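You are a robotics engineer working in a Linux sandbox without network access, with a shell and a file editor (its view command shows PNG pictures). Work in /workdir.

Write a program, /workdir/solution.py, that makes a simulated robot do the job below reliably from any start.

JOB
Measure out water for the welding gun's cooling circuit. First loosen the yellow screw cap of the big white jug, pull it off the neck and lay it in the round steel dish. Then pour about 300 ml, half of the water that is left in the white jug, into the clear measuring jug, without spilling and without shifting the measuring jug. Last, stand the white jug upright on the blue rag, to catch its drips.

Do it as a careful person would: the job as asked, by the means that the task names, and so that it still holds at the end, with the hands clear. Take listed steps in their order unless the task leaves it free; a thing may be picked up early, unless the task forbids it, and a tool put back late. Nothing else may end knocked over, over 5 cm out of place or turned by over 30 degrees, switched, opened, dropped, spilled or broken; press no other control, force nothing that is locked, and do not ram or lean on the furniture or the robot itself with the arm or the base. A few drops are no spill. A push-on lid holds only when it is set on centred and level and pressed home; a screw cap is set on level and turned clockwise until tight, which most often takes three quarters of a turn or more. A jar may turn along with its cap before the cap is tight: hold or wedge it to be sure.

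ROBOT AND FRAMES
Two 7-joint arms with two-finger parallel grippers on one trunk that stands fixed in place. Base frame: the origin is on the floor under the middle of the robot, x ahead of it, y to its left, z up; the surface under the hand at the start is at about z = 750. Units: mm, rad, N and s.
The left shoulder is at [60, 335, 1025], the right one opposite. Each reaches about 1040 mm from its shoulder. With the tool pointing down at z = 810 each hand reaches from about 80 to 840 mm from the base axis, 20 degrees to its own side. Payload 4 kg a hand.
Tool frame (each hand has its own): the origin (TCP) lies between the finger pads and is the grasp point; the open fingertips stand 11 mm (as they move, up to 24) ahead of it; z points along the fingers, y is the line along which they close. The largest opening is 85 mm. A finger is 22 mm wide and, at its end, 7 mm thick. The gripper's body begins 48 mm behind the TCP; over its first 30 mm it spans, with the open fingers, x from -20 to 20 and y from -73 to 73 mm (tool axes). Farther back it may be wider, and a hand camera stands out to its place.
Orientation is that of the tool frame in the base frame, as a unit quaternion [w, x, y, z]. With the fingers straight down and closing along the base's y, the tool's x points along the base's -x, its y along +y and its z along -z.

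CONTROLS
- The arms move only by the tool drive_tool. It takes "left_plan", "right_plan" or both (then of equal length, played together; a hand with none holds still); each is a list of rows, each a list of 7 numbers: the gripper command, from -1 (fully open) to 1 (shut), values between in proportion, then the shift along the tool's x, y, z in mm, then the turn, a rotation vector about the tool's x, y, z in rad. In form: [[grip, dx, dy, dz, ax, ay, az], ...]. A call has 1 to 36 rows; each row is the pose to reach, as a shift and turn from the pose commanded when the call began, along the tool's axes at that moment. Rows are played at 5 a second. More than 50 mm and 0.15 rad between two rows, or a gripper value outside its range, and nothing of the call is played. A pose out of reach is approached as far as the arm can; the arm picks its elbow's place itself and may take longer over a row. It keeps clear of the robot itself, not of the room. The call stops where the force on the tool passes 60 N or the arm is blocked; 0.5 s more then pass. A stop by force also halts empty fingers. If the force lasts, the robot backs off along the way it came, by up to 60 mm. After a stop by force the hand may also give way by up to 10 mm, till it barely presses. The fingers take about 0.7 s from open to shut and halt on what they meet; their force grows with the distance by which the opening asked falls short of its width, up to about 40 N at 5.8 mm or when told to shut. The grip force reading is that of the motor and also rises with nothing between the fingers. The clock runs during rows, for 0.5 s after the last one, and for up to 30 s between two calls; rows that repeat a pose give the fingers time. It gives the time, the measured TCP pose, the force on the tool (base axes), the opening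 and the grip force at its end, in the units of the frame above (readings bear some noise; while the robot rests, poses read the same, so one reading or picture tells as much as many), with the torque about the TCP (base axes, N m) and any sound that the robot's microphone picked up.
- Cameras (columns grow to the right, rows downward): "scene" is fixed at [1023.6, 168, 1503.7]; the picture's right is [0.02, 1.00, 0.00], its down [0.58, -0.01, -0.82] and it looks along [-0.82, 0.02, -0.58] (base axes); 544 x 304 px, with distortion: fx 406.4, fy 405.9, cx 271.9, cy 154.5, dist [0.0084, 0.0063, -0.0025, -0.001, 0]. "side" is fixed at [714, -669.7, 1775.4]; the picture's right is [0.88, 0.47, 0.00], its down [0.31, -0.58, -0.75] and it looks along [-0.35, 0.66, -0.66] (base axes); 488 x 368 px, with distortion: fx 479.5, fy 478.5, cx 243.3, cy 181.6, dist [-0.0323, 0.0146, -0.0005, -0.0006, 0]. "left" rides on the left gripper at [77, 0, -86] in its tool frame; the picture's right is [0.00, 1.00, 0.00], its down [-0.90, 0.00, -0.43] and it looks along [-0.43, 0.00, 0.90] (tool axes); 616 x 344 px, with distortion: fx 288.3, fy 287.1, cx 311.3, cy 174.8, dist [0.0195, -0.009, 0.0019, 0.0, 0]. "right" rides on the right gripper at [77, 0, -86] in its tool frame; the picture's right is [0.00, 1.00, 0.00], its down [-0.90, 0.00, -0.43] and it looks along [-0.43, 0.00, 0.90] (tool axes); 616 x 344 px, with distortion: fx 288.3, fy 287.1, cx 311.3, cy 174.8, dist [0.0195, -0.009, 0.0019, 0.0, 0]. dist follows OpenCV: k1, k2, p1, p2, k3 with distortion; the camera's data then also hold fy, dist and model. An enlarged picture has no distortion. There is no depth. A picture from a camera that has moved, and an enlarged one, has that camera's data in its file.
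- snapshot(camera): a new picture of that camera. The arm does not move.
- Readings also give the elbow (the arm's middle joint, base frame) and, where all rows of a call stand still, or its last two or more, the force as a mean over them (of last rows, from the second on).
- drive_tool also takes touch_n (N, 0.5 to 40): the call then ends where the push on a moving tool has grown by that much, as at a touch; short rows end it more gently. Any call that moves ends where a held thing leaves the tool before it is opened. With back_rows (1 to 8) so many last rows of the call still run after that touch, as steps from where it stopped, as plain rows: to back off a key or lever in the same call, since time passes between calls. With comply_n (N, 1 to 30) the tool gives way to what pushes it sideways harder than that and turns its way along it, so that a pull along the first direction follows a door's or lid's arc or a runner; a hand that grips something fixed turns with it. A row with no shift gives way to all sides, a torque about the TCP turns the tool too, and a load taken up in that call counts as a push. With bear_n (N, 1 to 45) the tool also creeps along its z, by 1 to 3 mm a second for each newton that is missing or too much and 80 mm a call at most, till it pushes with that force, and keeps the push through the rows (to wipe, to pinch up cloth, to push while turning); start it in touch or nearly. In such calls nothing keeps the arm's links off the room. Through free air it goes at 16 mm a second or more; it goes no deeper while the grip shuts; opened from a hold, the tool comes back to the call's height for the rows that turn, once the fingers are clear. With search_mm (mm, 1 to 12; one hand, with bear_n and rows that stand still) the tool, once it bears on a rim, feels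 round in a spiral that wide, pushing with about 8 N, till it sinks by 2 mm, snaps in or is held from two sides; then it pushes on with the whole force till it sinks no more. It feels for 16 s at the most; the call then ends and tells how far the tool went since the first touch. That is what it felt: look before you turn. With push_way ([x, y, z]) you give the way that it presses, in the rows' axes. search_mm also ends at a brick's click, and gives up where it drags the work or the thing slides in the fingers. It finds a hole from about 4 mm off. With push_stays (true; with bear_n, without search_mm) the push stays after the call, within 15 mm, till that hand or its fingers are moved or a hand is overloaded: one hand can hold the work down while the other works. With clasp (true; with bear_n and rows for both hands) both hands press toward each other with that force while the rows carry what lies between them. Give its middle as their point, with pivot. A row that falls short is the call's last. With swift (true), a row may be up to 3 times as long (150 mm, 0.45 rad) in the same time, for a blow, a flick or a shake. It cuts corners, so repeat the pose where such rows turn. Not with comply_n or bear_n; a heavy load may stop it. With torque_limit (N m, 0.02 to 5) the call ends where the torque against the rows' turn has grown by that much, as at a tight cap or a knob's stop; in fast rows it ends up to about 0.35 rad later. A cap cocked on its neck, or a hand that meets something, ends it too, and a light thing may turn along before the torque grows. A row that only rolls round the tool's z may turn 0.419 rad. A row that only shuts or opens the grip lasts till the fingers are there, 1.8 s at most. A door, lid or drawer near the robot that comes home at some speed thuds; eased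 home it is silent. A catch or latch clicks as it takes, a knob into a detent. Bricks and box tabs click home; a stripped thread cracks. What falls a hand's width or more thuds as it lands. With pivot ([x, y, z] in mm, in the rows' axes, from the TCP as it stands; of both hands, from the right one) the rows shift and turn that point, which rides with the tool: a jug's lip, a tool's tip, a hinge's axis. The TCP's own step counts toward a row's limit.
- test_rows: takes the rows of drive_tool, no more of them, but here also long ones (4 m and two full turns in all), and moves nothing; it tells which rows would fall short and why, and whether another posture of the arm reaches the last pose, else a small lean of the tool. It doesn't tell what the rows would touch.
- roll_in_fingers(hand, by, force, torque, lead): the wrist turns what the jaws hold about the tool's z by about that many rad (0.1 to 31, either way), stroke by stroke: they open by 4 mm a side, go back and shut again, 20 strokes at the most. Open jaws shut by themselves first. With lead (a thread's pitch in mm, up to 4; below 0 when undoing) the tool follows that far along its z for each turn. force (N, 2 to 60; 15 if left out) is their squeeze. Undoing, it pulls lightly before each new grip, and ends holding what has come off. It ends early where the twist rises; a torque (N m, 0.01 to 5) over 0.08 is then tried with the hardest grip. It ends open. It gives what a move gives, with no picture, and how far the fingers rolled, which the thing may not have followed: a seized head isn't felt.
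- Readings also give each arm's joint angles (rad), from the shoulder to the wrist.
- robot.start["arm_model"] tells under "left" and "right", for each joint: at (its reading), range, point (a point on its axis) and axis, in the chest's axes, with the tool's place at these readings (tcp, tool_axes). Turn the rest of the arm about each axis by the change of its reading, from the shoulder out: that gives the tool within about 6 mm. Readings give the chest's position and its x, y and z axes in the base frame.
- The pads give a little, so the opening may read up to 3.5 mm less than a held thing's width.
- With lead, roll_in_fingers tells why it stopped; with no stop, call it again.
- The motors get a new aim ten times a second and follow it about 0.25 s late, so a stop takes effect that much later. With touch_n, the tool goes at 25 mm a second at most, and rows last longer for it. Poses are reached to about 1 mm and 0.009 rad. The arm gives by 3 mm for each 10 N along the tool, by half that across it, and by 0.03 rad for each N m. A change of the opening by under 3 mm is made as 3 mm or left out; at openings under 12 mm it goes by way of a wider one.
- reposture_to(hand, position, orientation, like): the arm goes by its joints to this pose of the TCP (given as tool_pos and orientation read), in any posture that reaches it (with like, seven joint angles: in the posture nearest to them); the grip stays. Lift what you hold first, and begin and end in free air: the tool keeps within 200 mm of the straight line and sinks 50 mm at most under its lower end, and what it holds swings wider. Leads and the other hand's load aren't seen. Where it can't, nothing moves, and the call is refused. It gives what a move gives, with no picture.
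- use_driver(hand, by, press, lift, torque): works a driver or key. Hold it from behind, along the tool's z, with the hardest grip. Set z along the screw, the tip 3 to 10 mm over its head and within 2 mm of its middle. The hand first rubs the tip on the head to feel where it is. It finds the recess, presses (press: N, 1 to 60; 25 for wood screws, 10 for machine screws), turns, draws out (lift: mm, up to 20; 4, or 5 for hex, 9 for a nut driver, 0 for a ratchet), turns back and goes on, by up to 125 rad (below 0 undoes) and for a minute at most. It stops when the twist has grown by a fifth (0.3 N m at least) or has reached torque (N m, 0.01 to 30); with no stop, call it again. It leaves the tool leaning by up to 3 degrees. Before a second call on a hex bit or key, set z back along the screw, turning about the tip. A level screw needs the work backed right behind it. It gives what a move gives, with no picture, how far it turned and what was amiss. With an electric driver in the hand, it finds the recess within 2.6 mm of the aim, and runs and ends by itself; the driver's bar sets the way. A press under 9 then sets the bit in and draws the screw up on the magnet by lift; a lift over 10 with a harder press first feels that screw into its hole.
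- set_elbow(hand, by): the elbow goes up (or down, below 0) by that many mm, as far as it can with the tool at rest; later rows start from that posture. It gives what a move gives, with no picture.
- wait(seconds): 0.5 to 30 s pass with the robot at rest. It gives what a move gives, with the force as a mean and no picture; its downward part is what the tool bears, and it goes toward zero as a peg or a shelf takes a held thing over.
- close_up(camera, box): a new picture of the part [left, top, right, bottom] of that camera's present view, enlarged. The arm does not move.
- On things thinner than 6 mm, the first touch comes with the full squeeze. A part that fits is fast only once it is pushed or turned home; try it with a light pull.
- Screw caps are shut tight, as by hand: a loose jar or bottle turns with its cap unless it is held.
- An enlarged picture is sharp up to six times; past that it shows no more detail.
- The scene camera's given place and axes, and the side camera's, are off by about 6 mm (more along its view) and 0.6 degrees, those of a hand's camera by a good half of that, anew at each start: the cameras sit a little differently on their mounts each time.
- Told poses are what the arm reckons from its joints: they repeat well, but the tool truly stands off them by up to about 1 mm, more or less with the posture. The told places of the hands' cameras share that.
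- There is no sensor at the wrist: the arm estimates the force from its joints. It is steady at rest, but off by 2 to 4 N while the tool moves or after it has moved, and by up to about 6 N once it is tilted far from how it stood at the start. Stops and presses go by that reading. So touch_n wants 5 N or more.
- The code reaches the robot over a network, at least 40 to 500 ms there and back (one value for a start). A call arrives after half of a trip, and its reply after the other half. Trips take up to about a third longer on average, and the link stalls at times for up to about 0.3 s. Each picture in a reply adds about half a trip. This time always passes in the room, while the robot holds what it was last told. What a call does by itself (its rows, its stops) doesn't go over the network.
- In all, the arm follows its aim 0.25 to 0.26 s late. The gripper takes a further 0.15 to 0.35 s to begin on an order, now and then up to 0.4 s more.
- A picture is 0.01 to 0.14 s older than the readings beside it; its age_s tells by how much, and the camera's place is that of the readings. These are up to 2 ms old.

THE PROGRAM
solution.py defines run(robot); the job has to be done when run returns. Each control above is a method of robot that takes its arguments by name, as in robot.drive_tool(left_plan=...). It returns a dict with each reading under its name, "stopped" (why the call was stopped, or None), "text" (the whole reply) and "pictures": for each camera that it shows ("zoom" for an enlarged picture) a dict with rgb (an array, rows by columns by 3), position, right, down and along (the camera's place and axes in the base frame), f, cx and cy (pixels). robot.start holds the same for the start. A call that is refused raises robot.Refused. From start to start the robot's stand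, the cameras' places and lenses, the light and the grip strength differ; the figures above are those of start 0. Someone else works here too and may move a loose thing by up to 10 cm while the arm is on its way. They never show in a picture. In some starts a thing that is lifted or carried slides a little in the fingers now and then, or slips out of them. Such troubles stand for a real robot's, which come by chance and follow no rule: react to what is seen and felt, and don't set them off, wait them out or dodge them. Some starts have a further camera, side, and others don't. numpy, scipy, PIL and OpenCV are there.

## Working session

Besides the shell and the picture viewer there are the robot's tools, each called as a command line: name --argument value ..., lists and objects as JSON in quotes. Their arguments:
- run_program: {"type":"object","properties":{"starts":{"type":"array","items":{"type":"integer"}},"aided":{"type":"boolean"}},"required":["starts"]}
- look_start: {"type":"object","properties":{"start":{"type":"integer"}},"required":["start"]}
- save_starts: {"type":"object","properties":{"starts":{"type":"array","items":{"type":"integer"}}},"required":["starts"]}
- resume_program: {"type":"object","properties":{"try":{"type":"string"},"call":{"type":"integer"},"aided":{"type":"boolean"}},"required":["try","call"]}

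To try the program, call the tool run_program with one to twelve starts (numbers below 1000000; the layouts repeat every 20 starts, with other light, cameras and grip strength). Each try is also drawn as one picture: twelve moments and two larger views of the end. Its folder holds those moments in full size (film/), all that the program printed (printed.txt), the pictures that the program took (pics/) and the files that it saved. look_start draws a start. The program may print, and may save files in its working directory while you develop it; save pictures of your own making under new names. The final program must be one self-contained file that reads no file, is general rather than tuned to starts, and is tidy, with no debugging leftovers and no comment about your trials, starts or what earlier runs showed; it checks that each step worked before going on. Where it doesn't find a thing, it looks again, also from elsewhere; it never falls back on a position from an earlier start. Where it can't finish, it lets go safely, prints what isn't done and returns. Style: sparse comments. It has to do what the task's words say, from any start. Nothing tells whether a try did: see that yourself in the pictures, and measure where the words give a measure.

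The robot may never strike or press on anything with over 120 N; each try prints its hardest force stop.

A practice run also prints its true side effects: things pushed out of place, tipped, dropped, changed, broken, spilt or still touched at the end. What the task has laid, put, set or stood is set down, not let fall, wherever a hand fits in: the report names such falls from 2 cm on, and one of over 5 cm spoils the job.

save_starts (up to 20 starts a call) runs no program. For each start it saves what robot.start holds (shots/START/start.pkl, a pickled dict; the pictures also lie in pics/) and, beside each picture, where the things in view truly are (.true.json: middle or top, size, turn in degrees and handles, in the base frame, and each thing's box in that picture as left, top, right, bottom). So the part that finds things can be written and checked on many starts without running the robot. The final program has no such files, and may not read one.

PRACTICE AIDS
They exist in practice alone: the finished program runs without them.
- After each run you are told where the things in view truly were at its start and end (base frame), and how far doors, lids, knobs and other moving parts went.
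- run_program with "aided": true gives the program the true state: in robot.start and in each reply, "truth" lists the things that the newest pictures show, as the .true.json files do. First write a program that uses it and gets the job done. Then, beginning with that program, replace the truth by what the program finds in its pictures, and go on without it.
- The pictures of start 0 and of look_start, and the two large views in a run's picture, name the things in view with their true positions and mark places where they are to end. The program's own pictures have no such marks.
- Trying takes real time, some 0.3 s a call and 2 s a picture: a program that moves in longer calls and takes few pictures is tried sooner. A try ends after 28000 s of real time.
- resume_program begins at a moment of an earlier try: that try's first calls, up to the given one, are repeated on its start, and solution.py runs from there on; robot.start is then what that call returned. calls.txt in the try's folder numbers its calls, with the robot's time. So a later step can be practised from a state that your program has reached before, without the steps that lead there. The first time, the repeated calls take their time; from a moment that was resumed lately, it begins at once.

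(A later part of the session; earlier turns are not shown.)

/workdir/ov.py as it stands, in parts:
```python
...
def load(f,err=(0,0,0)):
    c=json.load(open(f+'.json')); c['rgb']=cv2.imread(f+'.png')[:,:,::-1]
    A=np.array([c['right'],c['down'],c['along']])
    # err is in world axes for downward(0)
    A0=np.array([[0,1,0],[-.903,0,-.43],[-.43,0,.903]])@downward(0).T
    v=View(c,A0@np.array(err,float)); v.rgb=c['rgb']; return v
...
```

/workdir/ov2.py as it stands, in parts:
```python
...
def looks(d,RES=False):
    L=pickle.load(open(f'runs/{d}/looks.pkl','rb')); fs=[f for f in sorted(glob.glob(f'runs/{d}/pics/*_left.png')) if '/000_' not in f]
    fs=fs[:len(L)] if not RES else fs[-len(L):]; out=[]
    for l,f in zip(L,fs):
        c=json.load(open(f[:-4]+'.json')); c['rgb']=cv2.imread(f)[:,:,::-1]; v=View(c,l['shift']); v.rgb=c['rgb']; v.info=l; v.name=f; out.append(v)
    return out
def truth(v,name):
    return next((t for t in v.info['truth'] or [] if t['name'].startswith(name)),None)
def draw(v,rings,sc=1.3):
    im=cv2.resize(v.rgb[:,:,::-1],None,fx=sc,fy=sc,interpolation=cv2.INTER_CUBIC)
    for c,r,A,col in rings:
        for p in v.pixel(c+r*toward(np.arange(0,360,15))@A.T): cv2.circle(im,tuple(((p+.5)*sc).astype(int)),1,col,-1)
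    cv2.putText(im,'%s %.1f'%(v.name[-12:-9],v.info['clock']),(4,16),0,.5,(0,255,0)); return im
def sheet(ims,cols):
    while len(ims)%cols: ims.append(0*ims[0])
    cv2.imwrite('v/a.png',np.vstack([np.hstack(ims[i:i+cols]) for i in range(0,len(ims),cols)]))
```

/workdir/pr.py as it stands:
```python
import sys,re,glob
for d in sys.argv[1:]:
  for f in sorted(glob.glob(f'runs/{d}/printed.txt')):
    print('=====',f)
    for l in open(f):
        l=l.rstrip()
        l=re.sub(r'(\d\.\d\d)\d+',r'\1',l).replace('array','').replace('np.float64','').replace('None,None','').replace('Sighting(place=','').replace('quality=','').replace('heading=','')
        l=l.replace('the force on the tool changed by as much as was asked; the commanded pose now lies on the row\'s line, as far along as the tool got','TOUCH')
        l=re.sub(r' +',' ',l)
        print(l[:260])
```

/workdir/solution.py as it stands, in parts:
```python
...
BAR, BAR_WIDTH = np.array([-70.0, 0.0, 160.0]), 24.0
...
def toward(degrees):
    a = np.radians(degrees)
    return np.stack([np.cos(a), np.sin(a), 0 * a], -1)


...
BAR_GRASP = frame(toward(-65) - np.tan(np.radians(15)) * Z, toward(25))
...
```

```bash
cd /workdir; python3 pr.py 015_start9 | cut -c1-200 | sed -n 1,75p
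```

```text
===== runs/015_start9/printed.txt
 T 2.2 deion[450, 150, 884]-90.0,0 measu[445, 430, 822]0.0,0 shop [413, -92, 753] lid[450, 150, 1010]-90.0,0 wire [575, 520, 770]-86.0,0
23.6 spot capped jug ([449.7, 149.5, 750. ]), (0.90), (90.0)) | w 85.1 85.1 0.0 FR [-3.6, -0.4, -2.4]
23.6 spot dish ([421.1, 627.8, 750. ]), 0.88, 0.0) | w 85.1 85.1 0.0 FR [-3.6, -0.4, -2.4]
23.6 spot measuring jug ([430. , 429.3, 750. ]), 0.66, 0.0) | w 85.1 85.1 0.0 FR [-3.6, -0.4, -2.4]
23.6 spot rag ([413.3, -90. , 753. ]), 0.96, 0) | w 85.1 85.1 0.0 FR [-3.6, -0.4, -2.4]
35.5 calibrated [2.3 0. 0. ] jug [450.4 149.2 750. ] heading 91.5 | w 85.1 85.1 0.1 FR [-4.2, -0.8, -2.6]
39.4 at cap None | w 85.1 85.1 0.0 FR [-4.8, -1.5, -3.1]
45.1 heading after turn 151.5 0.90 | w 47.7 85.1 0.2 FR [-4.3, -1.5, -3.3]
54.9 bar | w 47.7 23.9 31.8 FR [-5.2, -1.9, -3.0]
 stop roll_in_fingers 93.0 it has come off its thread and is still held
 T 93.0 lid[452, 148, 1020]48.0,1 (in hand [-0. -1. 8.])
93.0 roll it has come off its thread and is still held | w 47.7 23.9 31.4 FR [-5.2, -1.5, -2.6]
 T 95.7 lid[452, 148, 1072]48.0,1 (in hand [-1. -1. 8.])
95.7 cap off | w 47.7 23.9 32.2 FR [-4.4, -1.4, -2.9]
 T 98.4 deion[451, 147, 884]-31.0,0 (mouth [ 451. 147. 1005.] in hand [ -2. 3. 255.] rot [-1. -0. -0.]) lid[452, 148, 1074]-86.0,0 (in hand [-0. 1. 6.])
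 T 100.5 lid[559, 329, 1043]-98.0,0 (in hand [-1. 0. 7.]) parts[420, 630, 771]-90.0,0
 T 102.3 lid[560, 528, 1015]-98.0,0 (in hand [-0. 1. 6.])
 T 104.0 lid[421, 627, 993]-98.0,0 (in hand [-0. 1. 6.])
104.0 spot dish ([421.1, 628.9, 750. ]), 0.85, 0.0) | w 47.1 23.9 31.5 FR [-4.5, -1.1, -3.7]
 T 106.4 lid[422, 629, 829]-98.0,0 (in hand [0. 0. 6.])
106.4 spot dish ([421.1, 628.9, 750. ]), 0.68, 0.0) | w 47.1 23.9 31.9 FR [-4.9, -1.6, -2.6]
 stop drive_tool 110.2 stopped in row 14 (left hand): TOUCH
 T 110.2 lid[421, 629, 778]-98.0,0 (in hand [ 0. -0. 6.])
110.2 touch stopped in row 14 (left hand): TOUCH [421. 628.6 784. ] | w 47.1 23.9 31.4 FR [-4.4, -1.3, -2.2]
 T 111.6 lid[421, 629, 775]-98.0,0
116.0 spot dish ([421.7, 628.9, 750. ]), 0.87, 0.0) | w 84.7 23.9 32.1 FR [-4.5, -1.6, -5.1]
119.5 spot measuring jug ([429.7, 429.3, 750. ]), 0.85, 0.0) | w 84.7 23.9 32.1 FR [-3.2, -1.8, -3.8]
 T 126.1 deion[452, 145, 907]-29.0,2 (mouth [ 452. 149. 1028.] in hand [ -1. 1. 254.] rot [1. 1. 0.])
126.1 lifted 25 | w 84.7 23.9 32.1 FR [-4.1, -0.1, -12.6]
 T 129.3 deion[451, 144, 1077]-28.0,3 (mouth [ 449. 150. 1198.] in hand [ 1. 2. 253.] rot [2. 2. 1.])
129.3 lifted | w 84.7 23.9 31.5 FR [-3.7, -2.2, -12.6]
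 T 135.7 deion[511, 112, 1032]-36.0,69 (mouth [ 418. 176. 1075.] in hand [ -1. 5. 253.] rot [1. 1. 3.])
135.7 tilted | w 84.7 23.6 31.8 FR [-3.4, -2.5, -12.3]
135.7 spot measuring jug ([426. , 431.7, 750. ]), 0.51, 0.0) | w 84.7 23.6 31.8 FR [-3.4, -2.5, -12.3]
 T 142.5 deion[536, 349, 1003]-29.0,68 (mouth [ 448. 419. 1049.] in hand [ -3. -1. 254.] rot [ 4. -1. 2.])
142.5 over cup [ 2. -1.1 0.7] [1.17, 0.71, 0.29, 1.33, -2.71, 0.0, 0.63] | w 84.7 23.9 31.6 FR [-5.3, -0.9, -13.4]
 T 146.6 deion[534, 350, 1021]-11.0,83 (mouth [ 436. 420. 1036.] in hand [ -4. 4. 255.] rot [ 2. -1. 3.])
 T 146.6 deion[536, 349, 1022]-9.0,84 (mouth [ 438. 419. 1035.] in hand [ -3. 3. 253.] rot [ 2. -0. 3.])
146.6 spot measuring jug ([426.3, 433. , 750. ]), 0.51, 0.0) | w 84.7 23.9 32.0 FR [-3.9, -0.6, -14.2]
146.6 mouth [ 2.9 0. 11.3] 0.79 | w 84.7 23.9 32.0 FR [-3.9, -0.6, -14.2]
146.6 new hold [-69. -3. 147.8] 1.55 | w 84.7 23.9 32.0 FR [-3.9, -0.6, -14.2]
 T 149.1 deion[544, 344, 1004]6.0,86 (mouth [ 447. 415. 1013.] in hand [ -5. 3. 255.] rot [ 2. -2. 3.])
149.1 spot measuring jug ([426. , 432.7, 750. ]), 0.51, 0.0) | w 84.7 23.9 31.8 FR [-3.7, -2.7, -13.1]
149.1 mouth [-3.3 0. 11.8] 0.97 | w 84.7 23.9 31.8 FR [-3.7, -2.7, -13.1]
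149.1 new hold [-69. -3. 137.9] -1.61 | w 84.7 23.9 31.8 FR [-3.7, -2.7, -13.1]
 T 154.2 deion[549, 338, 993]-18.0,66 (mouth [ 459. 402. 1042.] in hand [ -7. 5. 257.] rot [ 2. -3. 5.])
 T 156.0 deion[548, 338, 995]-19.0,65 (mouth [ 459. 402. 1046.] in hand [ -8. 5. 257.] rot [ 2. -3. 4.])
156.0 over cup [-0.1 0.5 0.4] [1.11, 0.71, 0.25, 1.34, -2.61, 0.03, 0.56] | w 84.7 23.9 32.5 FR [-4.4, -2.6, -11.7]
 T 161.0 deion[552, 336, 1016]10.0,80 (mouth [ 448. 394. 1037.] in hand [-10. 17. 255.] rot [-5. -5. 7.])
161.0 spot measuring jug ([425.7, 433. , 750. ]), 0.53, 0.0) | w 84.7 23.9 31.6 FR [-4.4, -2.0, -14.5]
161.0 mouth [ 4.7 0. 19.1] 0.83 | w 84.7 23.9 31.6 FR [-4.4, -2.0, -14.5]
161.0 new hold [-69. -3. 116.3] 1.94 | w 84.7 23.9 31.6 FR [-4.4, -2.0, -14.5]
 T 163.3 deion[568, 326, 1003]19.0,82 (mouth [ 457. 371. 1019.] in hand [-10. 32. 252.] rot [-12. -4. 10.])
163.3 spot measuring jug ([425.7, 433.3, 750. ]), 0.52, 0.0) | w 84.7 23.9 32.0 FR [-3.9, -1.9, -12.6]
163.3 mouth [-0.2 0. 2.7] 0.76 | w 84.7 23.9 32.0 FR [-3.9, -1.9, -12.6]
 T 166.8 deion[565, 326, 1009]60.0,89 (mouth [ 459. 384. 1011.] in hand [-10. 20. 254.] rot [-6. -4. 8.])
166.8 mouth [-10.4 0. 3.6] 0.86 | w 84.7 23.9 31.7 FR [-4.9, -2.9, -13.3]
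166.8 new hold [-69. -3. 117.6] -4.27 | w 84.7 23.9 31.7 FR [-4.9, -2.9, -13.3]
166.8 dry 92.66 [1.49, 0.83, 0.78, 1.34, -2.55, -0.00, 0.55] | w 84.7 23.9 31.7 FR [-4.9, -2.9, -13.3]
 T 168.6 deion[569, 325, 1008]57.0,89 (mouth [ 462. 382. 1010.] in hand [-10. 21. 254.] rot [-6. -4. 8.])
 T 170.8 deion[567, 324, 985]-14.0,67 (mouth [ 476. 389. 1032.] in hand [ -8. 5. 255.] rot [ 1. -4. 5.])
 T 173.4 deion[535, 159, 1029]-14.0,66 (mouth [ 440. 215. 1078.] in hand [ -9. 13. 253.] rot [-3. -5. 6.])
 T 178.7 deion[412, -88, 1073]0.0,17 (mouth [ 415. -123. 1189.] in hand [ -8. 34. 242.] rot [-14. -3. 13.])
178.7 upright | w 84.7 24.3 31.9 FR [-1.5, 0.9, -12.5]
183.4 spot rag ([411.7, -88.3, 753. ]), 0.97, 0) | w 84.7 24.3 32.1 FR [-3.0, -1.7, -13.5]
 T 185.3 deion[408, -86, 1045]11.0,17 (mouth [ 420. -119. 1161.] in hand [ -9. 32. 242.] rot [-13. -4. 13.])
 T 187.4 deion[408, -87, 940]11.0,16 (mouth [ 420. -118. 1056.] in hand [ -7. 32. 242.] rot [-13. -3. 12.])
188.2 spot rag ([411.7, -88.3, 753. ]), 0.44, 0) | w 84.7 24.3 31.4 FR [-3.4, -0.6, -10.0]
 stop drive_tool 191.6 stopped in row 12 (right hand): TOUCH
 T 191.6 deion[411, -89, 894]11.0,12 (mouth [ 419. -113. 1012.] in hand [ -6. 27. 240.] rot [-9. -1. 13.])
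191.6 touch stopped in row 12 (right hand): TOUCH [481.5 -84.5 931.9] | w 84.7 24.3 32.0 FR [-4.2, -1.5, -6.0]
 T 192.4 deion[411, -89, 894]11.0,13 (mouth [ 419. -115. 1012.] in hand [ -6. 29. 239.] rot [-10. -1. 13.])
192.4 spot rag ([413.3, -86.7, 753. ]), 0.23, 0) | w 84.7 24.3 31.8 FR [-3.7, -1.1, -6.6]
 T 194.6 deion[402, -58, 888]10.0,0
```

```bash
cd /workdir; ls runs/015_start5/pics | tail -12; ls runs/015_start5/film; cat mt.py
```

```text
073_left.json
073_left.png
076_left.json
076_left.png
080_scene.json
080_scene.png
081_right.json
081_right.png
082_left.json
082_left.png
083_side.json
083_side.png
00_0s.png
01_22s.png
02_27s.png
03_40s.png
04_51s.png
05_96s.png
06_101s.png
07_112s.png
08_132s.png
09_154s.png
10_163s.png
11_168s.png
import cv2,glob,sys,numpy as np,os
# mt.py rundir cols scale pattern...
d=sys.argv[1]; cols=int(sys.argv[2]); sc=float(sys.argv[3]); fs=[]
for p in sys.argv[4:]: fs+=sorted(glob.glob(f'{d}/{p}.png'))
ims=[cv2.imread(f) for f in fs]
H=max(i.shape[0] for i in ims); W=max(i.shape[1] for i in ims)
out=[]
for f,i in zip(fs,ims):
    i=cv2.copyMakeBorder(i,0,H-i.shape[0],0,W-i.shape[1],0); i=cv2.resize(i,None,fx=sc,fy=sc,interpolation=cv2.INTER_AREA if sc<1 else cv2.INTER_CUBIC)
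    cv2.putText(i,os.path.basename(f)[:-4],(4,16),0,0.5,(0,255,0),1); out.append(i)
while len(out)%cols: out.append(np.zeros_like(out[0]))
cv2.imwrite('v/a.png',np.vstack([np.hstack(out[r:r+cols]) for r in range(0,len(out),cols)]))
```

View /workdir/runs/015_start5/film.png

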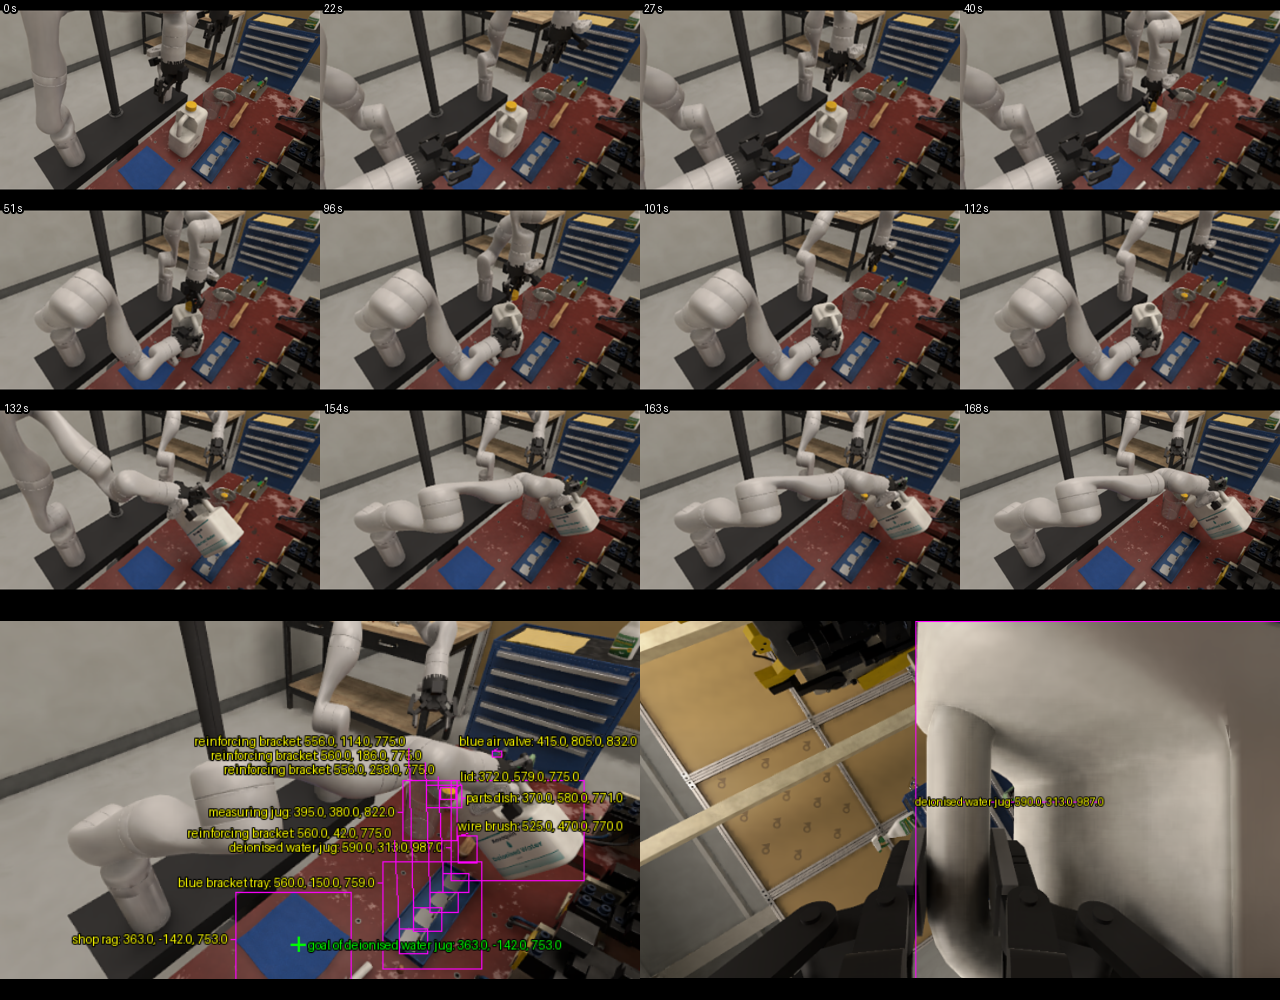

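```bash
cd /workdir; cat ov2.py; cat > t12.py <<'E'
import pickle,sys,numpy as np
from solution import *
from scipy.optimize import least_squares
def jug(t,axes0):
    c,h=np.array(t['centre'],float),np.array(t['handles'][0],float)
    def f(w):
        A=Rotation.from_rotvec(w).as_matrix()@axes0
        x=-A[:,0]; u=toward(t['yaw']+90)
        return np.r_[A@[-70,0,37]-(h-c),1.5*(np.degrees(np.arccos(np.clip(A[2,2],-1,1)))-t['tilt']),(x@u)/(0.006*np.hypot(x[0],x[1])+0.001)*0.4,0.5*w]
    r=least_squares(f,np.ones(3)*1e-3)
    A=Rotation.from_rotvec(r.x).as_matrix()@axes0
    return c+121*A[:,2],A,r.fun
if __name__=='__main__':
  for run in sys.argv[1:]:
    print(run)
    for L in pickle.load(open(f'runs/{run}/looks.pkl','rb')):
        t=[t for t in L['truth'] if t['name'].startswith('deio')]
        if not t or t[0]['centre'][2]<886: continue
        t=t[0]; p,R=L['right']; A0=R@BAR_GRASP.T
        m,A,res=jug(t,A0)
        print(L['clock'],t['yaw'],t['tilt'],'mouth',(A0.T@(m-p)+BAR).round(),'rot',np.degrees(Rotation.from_matrix(A0.T@A).as_rotvec()).round(),'bar',(A.T@(p-m)+255*Z).round(),'res',abs(res).max().round(1))
E
python3 t12.py 015_start{4,5,6,7,8,9}; python3 - <<'E'
import pickle
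L=pickle.load(open('/workdir/runs/015_start5/looks.pkl','rb'))
print([t for t in L[-2]['truth'] if t['name'].startswith('deio')])
E
```

```text
import json,sys,glob,pickle
exec(open('src/a_geo.py').read()+open('src/b_see.py').read())
np.set_printoptions(precision=1,suppress=True,linewidth=200)
def DBG(h,s): print('     ',h,(100*s).astype(int),end=' ')
def looks(d,RES=False):
    L=pickle.load(open(f'runs/{d}/looks.pkl','rb')); fs=[f for f in sorted(glob.glob(f'runs/{d}/pics/*_left.png')) if '/000_' not in f]
    fs=fs[:len(L)] if not RES else fs[-len(L):]; out=[]
    for l,f in zip(L,fs):
        c=json.load(open(f[:-4]+'.json')); c['rgb']=cv2.imread(f)[:,:,::-1]; v=View(c,l['shift']); v.rgb=c['rgb']; v.info=l; v.name=f; out.append(v)
    return out
def truth(v,name):
    return next((t for t in v.info['truth'] or [] if t['name'].startswith(name)),None)
def draw(v,rings,sc=1.3):
    im=cv2.resize(v.rgb[:,:,::-1],None,fx=sc,fy=sc,interpolation=cv2.INTER_CUBIC)
    for c,r,A,col in rings:
        for p in v.pixel(c+r*toward(np.arange(0,360,15))@A.T): cv2.circle(im,tuple(((p+.5)*sc).astype(int)),1,col,-1)
    cv2.putText(im,'%s %.1f'%(v.name[-12:-9],v.info['clock']),(4,16),0,.5,(0,255,0)); return im
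def sheet(ims,cols):
    while len(ims)%cols: ims.append(0*ims[0])
    cv2.imwrite('v/a.png',np.vstack([np.hstack(ims[i:i+cols]) for i in range(0,len(ims),cols)]))
015_start4
139.2 -34.0 69 mouth [ -0.   0. 254.] rot [ 0.  1. -1.] bar [-69.  -2. 160.] res 0.5
151.4 -58.0 85 mouth [ -1.   2. 254.] rot [-0.  0. -1.] bar [-68.  -2. 161.] res 0.9
154.0 -95.0 89 mouth [ -1.  -0. 253.] rot [ 1.  0. -1.] bar [-69.  -3. 161.] res 0.9
156.8 -177.0 96 mouth [ -1.  -1. 256.] rot [ 1.  0. -1.] bar [-68.  -2. 159.] res 0.7
172.8 -11.0 1 mouth [  2.   1. 252.] rot [2. 2. 1.] bar [-69.  -2. 161.] res 0.5
178.2 0.0 2 mouth [  3.   4. 251.] rot [1. 3. 4.] bar [-69.  -2. 160.] res 0.9
183.8 1.0 1 mouth [  2.   3. 251.] rot [2. 2. 3.] bar [-68.  -2. 161.] res 0.8
197.9 1.0 0 mouth [  52. -113.  213.] rot [3. 1. 3.] bar [-114.  117.  193.] res 0.1
015_start5
132.1 2.0 64 mouth [ -8.  24. 232.] rot [-10.  -5.  11.] bar [-70.   0. 186.] res 1.0
143.4 29.0 79 mouth [-10.  25. 231.] rot [-11.  -5.  12.] bar [-69.   3. 187.] res 1.2
145.3 26.0 77 mouth [-10.  27. 233.] rot [-13.  -6.  12.] bar [-70.   3. 186.] res 0.9
159.7 5.0 64 mouth [ -9.  24. 233.] rot [-11.  -5.  12.] bar [-69.   4. 186.] res 1.0
163.1 0.0 57 mouth [ -9.  26. 232.] rot [-12.  -5.  12.] bar [-70.   3. 187.] res 0.9
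015_start6
150.5 -34.0 71 mouth [  2.   2. 251.] rot [4. 3. 3.] bar [-67.  -5. 161.] res 1.2
162.7 -20.0 87 mouth [  1.  -0. 252.] rot [6. 3. 3.] bar [-67.  -5. 160.] res 0.4
166.6 111.0 91 mouth [  1.  -0. 253.] rot [6. 2. 3.] bar [-67.  -5. 159.] res 0.3
169.9 134.0 98 mouth [  0.   1. 251.] rot [5. 2. 3.] bar [-66.  -6. 161.] res 1.1
186.9 -9.0 3 mouth [  1.  10. 251.] rot [0. 2. 5.] bar [-67.  -5. 161.] res 1.1
192.6 1.0 3 mouth [  2.   1. 251.] rot [5. 3. 3.] bar [-67.  -5. 160.] res 0.7
198.2 1.0 3 mouth [  2.  10. 251.] rot [1. 3. 5.] bar [-68.  -5. 160.] res 1.2
213.3 0.0 0 mouth [  50. -106.  213.] rot [3. 1. 2.] bar [-114.  108.  193.] res 0.9
015_start7
139.2 -34.0 69 mouth [ -2.   3. 254.] rot [-0.  1. -1.] bar [-67.  -4. 160.] res 0.6
151.7 -58.0 85 mouth [ -2.   1. 254.] rot [ 1.  0. -1.] bar [-67.  -4. 161.] res 0.6
154.3 -94.0 89 mouth [ -2.   3. 254.] rot [-0.  0. -1.] bar [-68.  -4. 161.] res 0.4
157.9 -176.0 96 mouth [ -3.   2. 255.] rot [ 1.  0. -1.] bar [-67.  -4. 160.] res 0.8
174.2 -11.0 5 mouth [ -3.   7. 255.] rot [-2. -0.  1.] bar [-68.  -3. 160.] res 0.2
179.3 4.0 3 mouth [  1.  12. 249.] rot [0. 3. 7.] bar [-67.  -4. 163.] res 1.3
184.3 3.0 3 mouth [  0.  13. 249.] rot [0. 3. 8.] bar [-67.  -5. 162.] res 2.0
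198.2 3.0 0 mouth [  51. -102.  211.] rot [3. 1. 5.] bar [-110.  110.  196.] res 0.8
015_start8
132.2 -15.0 70 mouth [  1.   2. 253.] rot [3. 2. 4.] bar [-69.  -1. 160.] res 0.5
144.4 -1.0 86 mouth [  1.  -0. 253.] rot [3. 1. 4.] bar [-69.  -1. 160.] res 0.4
146.5 68.0 90 mouth [  1.  -3. 253.] rot [5. 2. 3.] bar [-68.  -2. 160.] res 1.0
149.7 152.0 97 mouth [  0.  -0. 253.] rot [3. 2. 3.] bar [-68.  -1. 160.] res 0.8
164.9 -9.0 1 mouth [  1.   2. 253.] rot [2. 2. 4.] bar [-68.  -1. 160.] res 0.8
170.1 3.0 3 mouth [  3.   8. 251.] rot [1. 3. 6.] bar [-68.  -2. 160.] res 1.4
174.6 3.0 3 mouth [  3.   9. 251.] rot [1. 3. 7.] bar [-68.  -1. 160.] res 1.4
187.4 2.0 0 mouth [  51. -106.  213.] rot [3. 1. 5.] bar [-110.  113.  195.] res 0.3
015_start9
135.7 -36.0 69 mouth [ -1.   1. 253.] rot [2. 1. 2.] bar [-68.  -3. 161.] res 0.6
146.6 -9.0 84 mouth [ -4.  11. 253.] rot [-2. -1.  5.] bar [-68.  -2. 163.] res 0.5
149.1 5.0 86 mouth [ -5.  12. 255.] rot [-2. -1.  5.] bar [-68.  -3. 162.] res 1.3
161.0 10.0 80 mouth [-13.  32. 253.] rot [-12.  -5.  11.] bar [-68.  -1. 164.] res 1.0
163.3 19.0 82 mouth [ -9.  32. 253.] rot [-12.  -4.  11.] bar [-71.  -1. 164.] res 0.4
166.8 60.0 89 mouth [ -8. -14. 253.] rot [10. -4.  0.] bar [-68.  -3. 165.] res 1.3
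183.4 0.0 17 mouth [ -8.  33. 242.] rot [-13.  -3.  12.] bar [-70.   1. 173.] res 0.1
188.2 11.0 16 mouth [ -8.  32. 242.] rot [-13.  -3.  12.] bar [-69.   1. 173.] res 1.1
192.4 11.0 13 mouth [ -6.  29. 239.] rot [-10.  -1.  13.] bar [-69.   1. 175.] res 1.1
204.9 10.0 0 mouth [  67. -144.  198.] rot [ 3.  1. 12.] bar [-103.  168.  207.] res 0.8
[{'name': 'deionised water jug', 'centre': [563.0, 321.0, 1001.0], 'size': [170.0, 118.0, 268.0], 'yaw': 5.0, 'tilt': 64, 'foot_top_z': [862.0, 1139.0], 'handles': [[560.0, 326.0, 1079.0]]}]
```

```bash
cd /workdir; python3 pr.py '015_start*' | grep -E "=====|SETBACK|calibrated|parts\[|wire |lid\[.*,0$|sound|roll it" | cut -c1-170; cat kin.py | head -70; cat k3.py
```

```text
===== runs/015_start4/printed.txt
 T 1.6 deion[450, 100, 884]-90.0,0 measu[445, 380, 822]0.0,0 shop [413, -142, 753] lid[450, 100, 1010]-90.0,0
36.3 calibrated [-2.5 0.5 0. ] jug [449.6 100.2 750. ] heading 91.5 | w 85.2 85.2 0.0 FR [0.6, -1.5, -0.2]
 T 40.1 wire [575, 470, 770]-86.0,0
94.7 roll it has come off its thread and is still held | w 47.7 23.9 35.6 FR [-0.7, -3.3, 0.6]
 T 102.0 lid[566, 282, 1043]-89.0,1 (in hand [ 0. -0. 8.]) parts[420, 580, 771]-90.0,0
 T 113.1 lid[429, 580, 775]-89.0,0
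===== runs/015_start5/printed.txt
 T 2.0 deion[400, 100, 884]-90.0,0 measu[395, 380, 822]0.0,0 shop [363, -142, 753] lid[400, 100, 1010]-90.0,0
34.1 calibrated [-0.5 1.4 0. ] jug [399.2 98.8 750. ] heading 90.0 | w 85.3 85.3 0.1 FR [-2.9, 0.4, 3.2]
 T 37.7 wire [525, 470, 770]-86.0,0
90.9 roll it has come off its thread and is still held | w 47.7 23.9 27.6 FR [-3.7, 1.9, 3.9]
 T 97.7 lid[512, 273, 1045]-99.0,2 (in hand [1. 1. 6.]) parts[370, 580, 771]-90.0,0
 T 108.2 lid[372, 579, 775]-101.0,0
164.6 SETBACK _pour the white jug could not be carried: refused: row 1 steps farther than a row can; nothing moved | w 85.3 24.4 28.2 FR [-0.1, 1.6, -5.9]
===== runs/015_start6/printed.txt
 T 1.9 deion[450, 150, 884]-90.0,0 measu[445, 430, 822]0.0,0 shop [413, -92, 753] lid[450, 150, 1010]-90.0,0
38.3 calibrated [4.7 3. 0. ] jug [450.7 150.5 750. ] heading 91.5 | w 85.2 85.2 0.0 FR [-2.6, -1.8, -1.5]
 T 54.6 wire [575, 520, 770]-86.0,0
101.4 roll it has come off its thread and is still held | w 47.6 23.7 31.3 FR [-1.4, 0.6, -0.7]
 T 109.3 lid[555, 325, 1042]-90.0,0 (in hand [-1. 1. 7.]) parts[420, 630, 771]-90.0,0
 T 122.4 lid[420, 629, 775]-90.0,0
===== runs/015_start7/printed.txt
 T 2.2 deion[450, 100, 884]-90.0,0 measu[445, 380, 822]0.0,0 shop [413, -142, 753] lid[450, 100, 1010]-90.0,0
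36.5 calibrated [0.4 0.6 0. ] jug [450.8 99.2 750. ] heading 91.5 | w 85.1 85.1 0.0 FR [2.3, -1.5, 4.0]
 T 40.6 wire [575, 470, 770]-86.0,0
94.7 roll it has come off its thread and is still held | w 47.7 23.7 44.4 FR [1.6, -2.9, 5.0]
 T 102.3 lid[563, 276, 1043]-81.0,1 (in hand [0. 1. 6.]) parts[420, 580, 771]-90.0,0
 T 113.9 deion[452, 97, 884]-31.0,0 (mouth [ 452. 97. 1005.] in hand [ -2. 3. 255.] rot [ 0. 0. -0.]) lid[422, 580, 775]-81.0,0
===== runs/015_start8/printed.txt
 T 1.9 deion[400, 100, 884]-90.0,0 measu[395, 380, 822]0.0,0 shop [363, -142, 753] lid[400, 100, 1010]-90.0,0
34.0 calibrated [-0.5 1.3 0. ] jug [399. 100.4 750. ] heading 90.0 | w 85.3 85.3 0.0 FR [1.6, 1.2, 1.9]
 T 37.5 wire [525, 470, 770]-86.0,0
89.6 roll it has come off its thread and is still held | w 47.6 24.1 29.5 FR [0.6, 0.4, 0.0]
 T 96.5 lid[511, 278, 1041]-92.0,0 (in hand [0. 0. 7.]) parts[370, 580, 771]-90.0,0
 T 106.7 lid[374, 579, 775]-93.0,0
===== runs/015_start9/printed.txt
 T 2.2 deion[450, 150, 884]-90.0,0 measu[445, 430, 822]0.0,0 shop [413, -92, 753] lid[450, 150, 1010]-90.0,0 wire [575, 520, 770]-86.0,0
35.5 calibrated [2.3 0. 0. ] jug [450.4 149.2 750. ] heading 91.5 | w 85.1 85.1 0.1 FR [-4.2, -0.8, -2.6]
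93.0 roll it has come off its thread and is still held | w 47.7 23.9 31.4 FR [-5.2, -1.5, -2.6]
 T 100.5 lid[559, 329, 1043]-98.0,0 (in hand [-1. 0. 7.]) parts[420, 630, 771]-90.0,0
 T 111.6 lid[421, 629, 775]-98.0,0
import numpy as np, pickle
from scipy.spatial.transform import Rotation as Rot
from scipy.optimize import least_squares
from lib0 import *
S=pickle.load(open('/workdir/shots/0/start.pkl','rb'))
C=np.array([0,0,1024.8])
def fk(h,q):
    m=S['arm_model'][h]; R=np.eye(3); t=np.zeros(3); pts=[]; ax=[]
    for a,p,w,qi in zip(m['at'],m['point'],m['axis'],q):
        p=np.array(p); w=np.array(w)/np.linalg.norm(w)
        pts.append(R@p+t+C); ax.append(R@w)
        Ri=Rot.from_rotvec(w*(qi-a)).as_matrix()
        t=t+R@(p-Ri@p); R=R@Ri
    return R@np.array(m['tcp'])+t+C, R@np.array(m['tool_axes']).T, np.array(pts), np.array(ax)
def ik(h,p,R,q0,w=0.02):
    rg=np.array(S['arm_model'][h]['range']); q0=np.clip(q0,rg[:,0]+1e-3,rg[:,1]-1e-3)
    def f(q):
        a,B,_,_=fk(h,q)
        return np.r_[(a-p)/100,Rot.from_matrix(B@R.T).as_rotvec()*2,w*(q-q0)]
    s=least_squares(f,q0,bounds=(rg[:,0],rg[:,1]))
    return s.x,np.linalg.norm(s.fun[:6])
if __name__=='__main__':
    np.set_printoptions(precision=2,suppress=True,linewidth=150)
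    for h in('left','right'):
        p,R,pts,ax=fk(h,np.zeros(7)); print(h,p,R,pts,ax,sep='\n')
    for pitch in (0,20,35):
      for sg in (1,-1):
       for pd in (1,-1):
        print('pitch',pitch,'camera','up' if sg>0 else 'down','pour toward x',pd)
        a=np.radians(pitch); R0=axes([0,np.cos(a),-np.sin(a)],[sg,0,0])
        best=None
        for q7 in(-2,0,2):
            q,e=ik('right',np.array([450,30,921]),R0,np.array([0,0.6,0,1.9,1.2,1.4,q7]))
            if best is None or e<best[1]-1e-3: best=(q,e)
        q,e=best; print('  grasp',q,round(e,3),fk('right',q)[2][3])
        for th in (0,30,60,90,115):
            T=Rot.from_rotvec([0,pd*np.radians(th),0]).as_matrix()
            lip=np.array([445,400,1100-th*1.3]); p=lip+T@np.array([-pd*19,-70,-97])
            q,e=ik('right',p,T@R0,q); print('  ',th,q,round(e,3),fk('right',q)[2][[3,5]].ravel())
from kin import *
np.set_printoptions(precision=2,suppress=True,linewidth=170)
def tau(h,q,m=0.75,off=np.zeros(3)):
    p,R,pts,ax=fk(h,np.array(q)); sh,el,wr=pts[1],pts[3],pts[5]
    parts=[(1.16,sh+.24*(el-sh)),(1.16,sh+.78*(el-sh)),(.93,el+.25*(wr-el)),(.68,el+.86*(wr-el)),(.68,wr+.15*(p-wr)),(.5,wr+.45*(p-wr)),(1.1,wr+.72*(p-wr)),(m,p+off)]
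    return sum(np.cross(c-sh,[0,0,-9.81*k])/1000 for k,c in parts)@ax[1]
if __name__=='__main__':
    o=lambda l,H=160:az(H)*l
    print('ok',tau('right',[0.663,0.969,-0.103,0.468,-1.082,1.021,-1.911],off=o(75)),tau('right',[0.661,0.937,-0.188,0.815,-1.216,0.843,-1.581],off=o(75)))
    print('bad',tau('right',[0.642,1.037,-0.124,0.469,-1.098,1.011,-1.843],off=o(75)),tau('right',[0.703,0.939,-0.091,0.784,-1.086,0.808,-1.466],off=o(45)))
    print('006',tau('right',[1.62,0.92,0.595,1.15,-2.131,-0.792,0.25],off=o(-45,125)))
    def at(head,th,lip,pitch=15):
        T=jugR(head,th); return np.array(lip)+T@np.array([-89,0,-90.]),T@graspR(25,pitch)
    for M in ([380,380],[430,430],[430,510],[500,490]):
      for head in(160,145,130,115):
        q=np.array([0.55,0.8,-0.2,1.2,-1.3,0.85,-1.3]); out=[]
        for th in (45,60,75,90,105,120):
            t=np.radians(th); z=930+max(66*np.sin(t)+268*np.cos(t),66*np.sin(t)+73*np.cos(t),15)
            q,e=ik('right',*at(head,th,[*M,z]),q); out.append(abs(tau('right',q,off=o(-45,head))) if e<.02 else -1)
        print(M,head,np.array(out),q,fk('right',q)[2][5].round())
    # centre of mass
    u,w,h=np.meshgrid(np.arange(-85,85,2),np.arange(-58,59,2),np.arange(0,268,2),indexing='ij')
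    t=np.interp(h,[0,188,200,210,220,230,240,268],[1,1,.97,.85,.6,.3,0,0]); a=21+t*64-2; b=21+t*38-2; rc=21+t*2-2
    ins=(np.hypot(np.maximum(abs(u)-(a-rc),0),np.maximum(abs(w)-(b-rc),0))<rc)&(h>3)&~((u<-24)&(h>120)); u,h=u[ins],h[ins]
    for V in(600,300):
      for th in(0,20,35,45,60,75,85,95,105,115):
        t=np.radians(th); i=np.argsort(-u*np.sin(t)+h*np.cos(t))[:V*1000//8]
        c=(np.array([u[i].mean(),h[i].mean()])*V+np.array([5,120])*150)/(V+150)
        print(V,th,c.round(),[round((V+150)*9.81e-6*((c[0]+70)*np.cos(t)+(c[1]-g)*np.sin(t)),2) for g in(140,160,180)])
```

```bash
cd /workdir; cat > t13.py <<'E'
from ov2 import *
import t12
ims=[]
for run,idx in (('015_start5',(-5,-4,-3)),('015_start9',(-10,-8,-6)),('015_start7',(-7,-5,-1))):
    V=looks(run)
    for i in idx:
        v=V[i]; t=truth(v,'deio'); p,R=v.info['right']
        m,A,_=t12.jug(t,R@BAR_GRASP.T)
        ims.append(draw(v,[(m,20.5,A,(0,255,0))],0.8))
sheet(ims,3)
E
python3 t13.py
```

```text
(no output)
```

View /workdir/v/a.png

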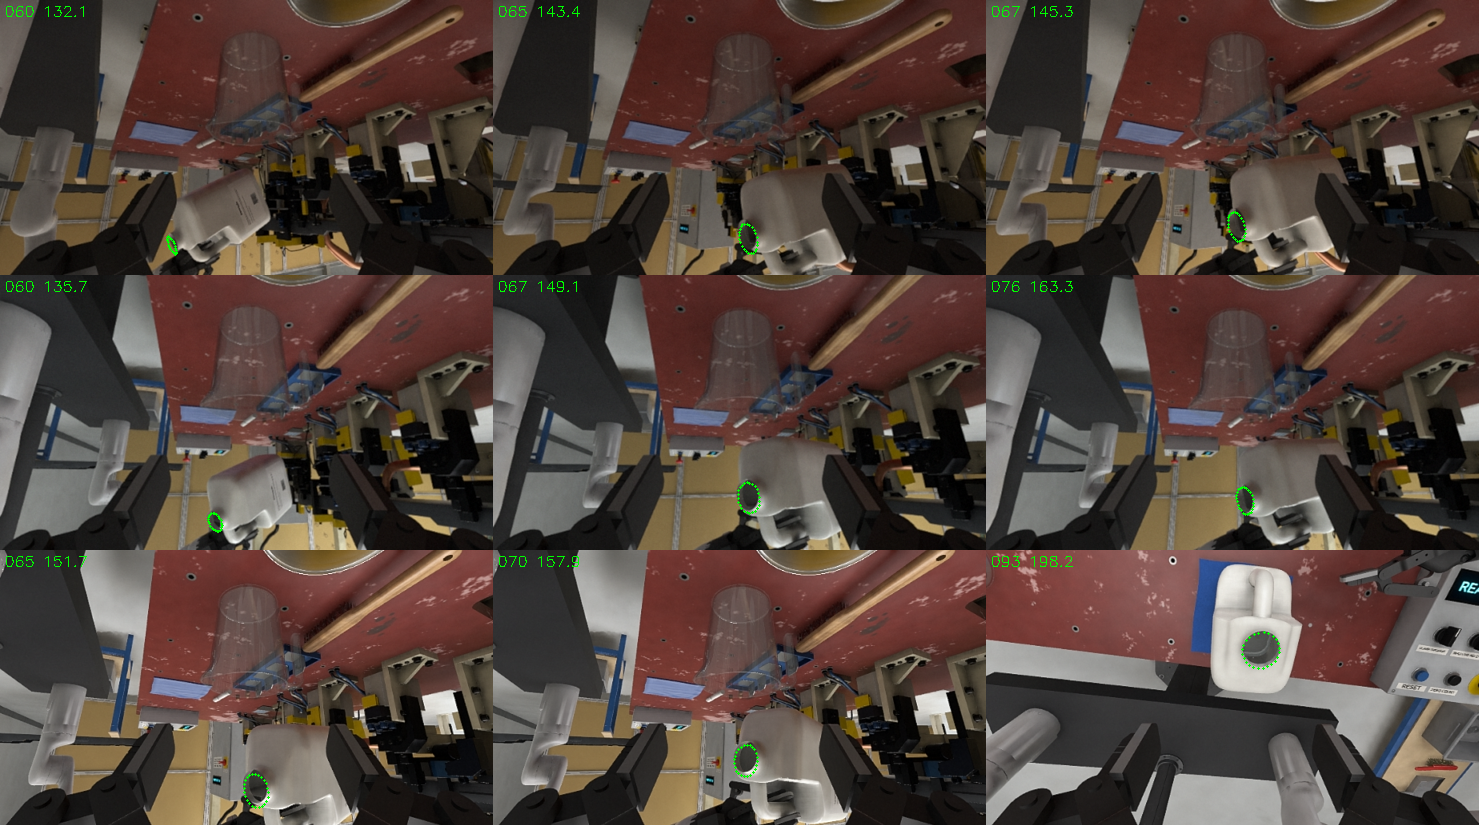

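```bash
cd /workdir; cat t10.py; cat t11.py; python3 t11.py 2>&1 | cut -c1-200 | tail -60; python3 pr.py 014_start3 | grep -E "tilt |floor|poured|SETB" | cut -c1-120
```

```text
from ov2 import *
d=sys.argv[1]; t0=float(sys.argv[2]); t1=float(sys.argv[3]) if len(sys.argv)>3 else 1e9
ims=[]
for v in looks(d):
    if t0<v.info['clock']<t1:
        im=cv2.resize(v.rgb[20:335,235:385,::-1],None,fx=2,fy=2,interpolation=cv2.INTER_CUBIC)[::-1,::-1].copy(); im=cv2.convertScaleAbs(im,alpha=1.3)
        cv2.putText(im,'%.1f'%v.info['clock'],(4,16),0,.6,(0,255,0),2); ims.append(im)
sheet(ims[:12],6)
from ov2 import *
V=[v for v in looks('014_start3') if v.info['clock']>144]
floor=np.array([426.5,437,750]); empty=cup_wall(V[0],floor)
for v in V:
    L=read_level(cup_wall(v,floor),empty); c=find_cup(v,floor,(130,130))
    print(v.info['clock'],L and round(L),c.place,round(c.quality,2))
fs=sorted(glob.glob('runs/006_start1/pics/*_left.png'))
def ld(f):
    c=json.load(open(f[:-4]+'.json')); c['rgb']=cv2.imread(f)[:,:,::-1]; return View(c)
v=ld(fs[3]); floor=search(lambda p:v.ring(p+4*Z,48.5),np.array([428,386.6,750]),(6,6,0),1.5)[0]; print(floor); empty=cup_wall(v,floor)
for f in fs[8:24]:
    L=read_level(cup_wall(ld(f),floor),empty); print(L and round(L))
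      [-0.2 -0.2 -0.2 -0.2 -0.2 -0.2 -0.2 -0.2] [0 0 0 0 0 0 0 0] 144.2 None [426.8 436.3 750. ] 0.53
      [60.8 48.2  5.2 10.8 63.5 71.  46.  65.8] [7 8 7 7 5 6 6 4] 146.6 None [426.2 436.  750. ] 0.52
      [60.8 17.5 67.5 47.2 27.2 53.2 45.8 19.2] [7 7 5 7 5 5 6 6] 148.2 None [425.8 436.3 750. ] 0.51
      [30.8 17.5 51.5 28.8 17.5 71.  61.5 43.5] [ 6 10  7  7  5  4  8  3] 149.3 None [426.2 436.3 750. ] 0.52
      [30.8 17.5 50.  10.8 65.  71.  61.8 33.8] [6 9 6 8 5 5 7 7] 150.1 None [425.8 436.7 750. ] 0.51
      [62.  16.8 49.2  3.  48.5 64.2 46.5 52. ] [7 7 8 7 5 5 6 5] 151.0 None [425.8 436.7 750. ] 0.5
      [30.8 17.  45.8 25.  48.  19.2 12.  44.2] [7 6 5 6 4 5 7 6] 152.3 None [426.2 436.3 750. ] 0.52
      [50.2 17.5 19.  27.  49.8 55.2 45.8 32.8] [5 5 8 9 5 6 5 4] 153.2 None [426.2 436.7 750. ] 0.52
      [61.  47.2 45.5 27.  50.5 54.8 45.  44.2] [8 6 6 9 5 5 6 6] 154.0 None [426.2 436.7 750. ] 0.53
      [62.  18.2 50.2 30.  63.8 33.  28.8 32.5] [ 8  8  6  5  5  8 15 11] 155.4 None [426.2 436.7 750. ] 0.51
      [29.5 19.2  4.8 10.5 63.2 63.5 70.  41.8] [11  5  8  6  4  9  5 10] 156.2 None [425.5 436.7 750. ] 0.46
      [ 3.2  5.2  4.8  5.2 50.8 70.5 64.2 60. ] [20 25 28 17 11 20 20 16] 157.2 9 [426.2 436.7 750. ] 0.51
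      [61.5  6.5  7.5 10.  64.2 71.  71.  64. ] [16 33 32 37 16 32 22 13] 158.1 450 [430.2 436.3 750. ] 0.47
      [13.5 15.  14.2 15.8 65.  12.8 10.8 62.2] [22 38 36 34 24 21 15 11] 159.0 79 [427.5 434.7 750. ] 0.43
      [ 9.5 17.2 19.  19.  69.5 18.8 15.  63.8] [15 38 47 54 29 20 18 18] 160.0 112 [427.8 435.7 750. ] 0.39
      [21.  28.5 33.5 37.2 69.8 26.8 26.2 23.5] [24 35 25 41 34 21 22 24] 161.0 176 [427.5 435.  750. ] 0.41
      [30.5 29.5 29.8 30.  32.5 32.8 32.5 33.2] [52 41 42 57 21 25 26 19] 163.2 205 [427.5 434.7 750. ] 0.41
      [32.2 32.8 32.8 32.2 35.2 34.5 34.5 35.8] [53 41 45 56 21 27 26 22] 168.2 221 [428.5 439.3 750. ] 0.4
      [32.8 32.8 32.8 32.5 34.5 34.2 35.5 36. ] [48 47 49 54 20 24 27 23] 169.1 220 [426.8 436.  750. ] 0.38
      [35.8 34.8 33.8 34.2 36.  36.  36.2 36.2] [33 47 43 60 23 26 29 21] 169.9 238 [428.8 438.3 750. ] 0.37
      [36.2 35.8 36.2 37.5 39.  38.8 37.2 39.8] [39 41 34 57 16 22 21 18] 171.2 249 [426.8 437.  750. ] 0.4
[429.2 386.8 750. ]
      [32.8 38.8  0.8 53.5 51.5 19.  30.8 34.8] [2 1 2 2 1 0 1 1] None
      [35.  25.8  1.  66.  51.  54.2 58.5 64. ] [2 2 2 2 1 0 0 1] None
      [40.   4.8  3.  -0.2 52.2 71.  45.8 35.8] [1 3 4 8 9 8 7 1] None
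      [ 8.   7.   5.2  4.5 60.   9.2  8.5 10.5] [23 25 11 10  7  8 18 10] None
      [10.2 14.2 14.2 13.  12.  11.2  9.5 55. ] [33 22 27 32 16 18 18  7] 60
      [21.2 21.  20.8 21.8 22.8 18.8 21.5 22.8] [40 33 38 42  8 14 21 13] 129
      [27.5 30.5 30.  27.8 28.  29.2 28.8 27.2] [40 14 23 34 11 10 12  9] None
      [37.  36.2 37.8 35.  38.8 39.8 32.8 35.8] [41 34 31 42 16 11 13 18] 243
      [40.2 41.8 42.2 40.8 41.2 37.8 35.  41.5] [41 25 34 44 18 14 14 17] 282
      [45.8 46.2 47.8 46.2 46.2 46.5 46.2 46.2] [41 35 26 46 16 13 22 17] 323
      [48.8 48.8 48.8 48.8 48.8 48.  49.5 47.5] [45 34 43 47 13 15 16 15] 344
      [54.2 53.5 53.5 55.2 47.  53.2 53.2 48.2] [47 37 28 46 15 17 19 21] 383
      [56.5 56.8 55.5 56.2 48.5 53.5 54.  49. ] [51 31 43 52 19 20 22 23] 394
      [59.2 59.8 60.2 60.  48.5 54.  54.5 49. ] [46 42 37 56 19 29 31 23] 411
      [61.  61.2 61.5 61.  49.  54.2 54.2 48.8] [48 42 34 61 20 30 30 24] 418
      [63.8 64.  64.  63.8 48.8 54.8 55.  49. ] [45 38 40 60 20 34 36 25] 432
144.2 floor [426.5 437. 750. ] rim 0.33 | w 85.3 24.1 35.7 FR [-0.6, 1.1, -6.5]
146.6 tilt 96.9 kept 1117 level 0 rate 1.0 target 300 missing 300 rim 0.33 | w 85.3 24.1 35.7 FR [-0.8, -0.2, -6.2]
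148.2 tilt 98.6 kept 1028 level 0 rate 1.0 target 300 missing 299 rim 0.33 | w 85.3 24.1 35.6 FR [-1.3, 1.2, -6.5]
149.3 tilt 100.5 kept 945 level 0 rate 1.0 target 300 missing 299 rim 0.34 | w 85.3 24.1 35.8 FR [0.0, 1.6, -6.8]
150.1 tilt 101.5 kept 870 level 0 rate 1.0 target 300 missing 299 rim 0.33 | w 85.3 24.1 35.8 FR [1.1, 0.9, -5.4]
151.0 tilt 102.3 kept 800 level 0 rate 1.0 target 300 missing 299 rim 0.31 | w 85.3 24.1 35.2 FR [-1.8, 2.0, -5.7]
152.3 tilt 104.0 kept 736 level 0 rate 1.0 target 300 missing 299 rim 0.33 | w 85.3 24.1 36.5 FR [-1.5, 0.5, -5.1]
153.2 tilt 105.0 kept 677 level 0 rate 1.0 target 300 missing 299 rim 0.32 | w 85.3 24.1 35.7 FR [-0.3, 0.9, -5.3]
154.0 tilt 105.9 kept 623 level 0 rate 1.0 target 300 missing 299 rim 0.36 | w 85.3 24.1 35.9 FR [-1.2, 0.2, -6.6]
155.4 tilt 106.7 kept 573 level 0 rate 1.0 target 300 missing 299 rim 0.33 | w 85.3 24.1 35.7 FR [-0.1, 0.9, -6.0]
156.2 tilt 108.4 kept 527 level 0 rate 1.0 target 300 missing 299 rim 0.30 | w 85.3 24.1 35.0 FR [-0.7, 0.6, -6.6]
157.2 tilt 109.3 kept 482 level 4 rate 2.1 target 300 missing 295 rim 0.29 | w 85.3 24.1 35.8 FR [-0.3, 2.1, -6.3]
158.1 tilt 110.5 kept 437 level 30 rate 15.7 target 300 missing 256 rim 0.26 | w 85.3 24.1 35.3 FR [-2.0, 1.0, -6.3]
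159.0 tilt 112.1 kept 392 level 78 rate 41.5 target 300 missing 187 rim 0.24 | w 85.3 24.1 35.6 FR [-0.3, 0.5, -5.1]
160.0 tilt 114.0 kept 347 level 108 rate 41.2 target 300 missing 156 rim 0.26 | w 85.3 24.1 36.3 FR [-1.1, -0.2, -5.3]
161.0 tilt 116.1 kept 302 level 243 rate 82.1 target 345 missing 29 rim 0.28 | w 85.3 24.1 35.9 FR [-1.2, 1.3, -5.3]
163.2 poured 194.02 of 345.0 | w 85.3 24.1 35.9 FR [-1.1, 0.8, -5.2]
163.2 floor [426.7 434.3 750. ] rim 0.31 | w 85.3 24.1 35.9 FR [-1.1, 0.8, -5.2]
168.2 tilt 112.7 kept 370 level 203 rate 1.0 target 345 missing 141 rim 0.34 | w 85.3 24.1 35.5 FR [-1.2, 0.6, -3.2]
169.1 tilt 114.8 kept 328 level 205 rate 1.9 target 345 missing 138 rim 0.30 | w 85.3 24.1 35.8 FR [-0.9, 0.4, -5.5]
169.9 tilt 116.9 kept 287 level 216 rate 7.7 target 345 missing 122 rim 0.27 | w 85.3 24.1 36.2 FR [-1.5, 0.3, -4.4]
173.8 SETBACK pour the white jug's mouth is not to be seen | w 85.3 24.1 34.9 FR [-0.5, 0.8, -3.7]
```

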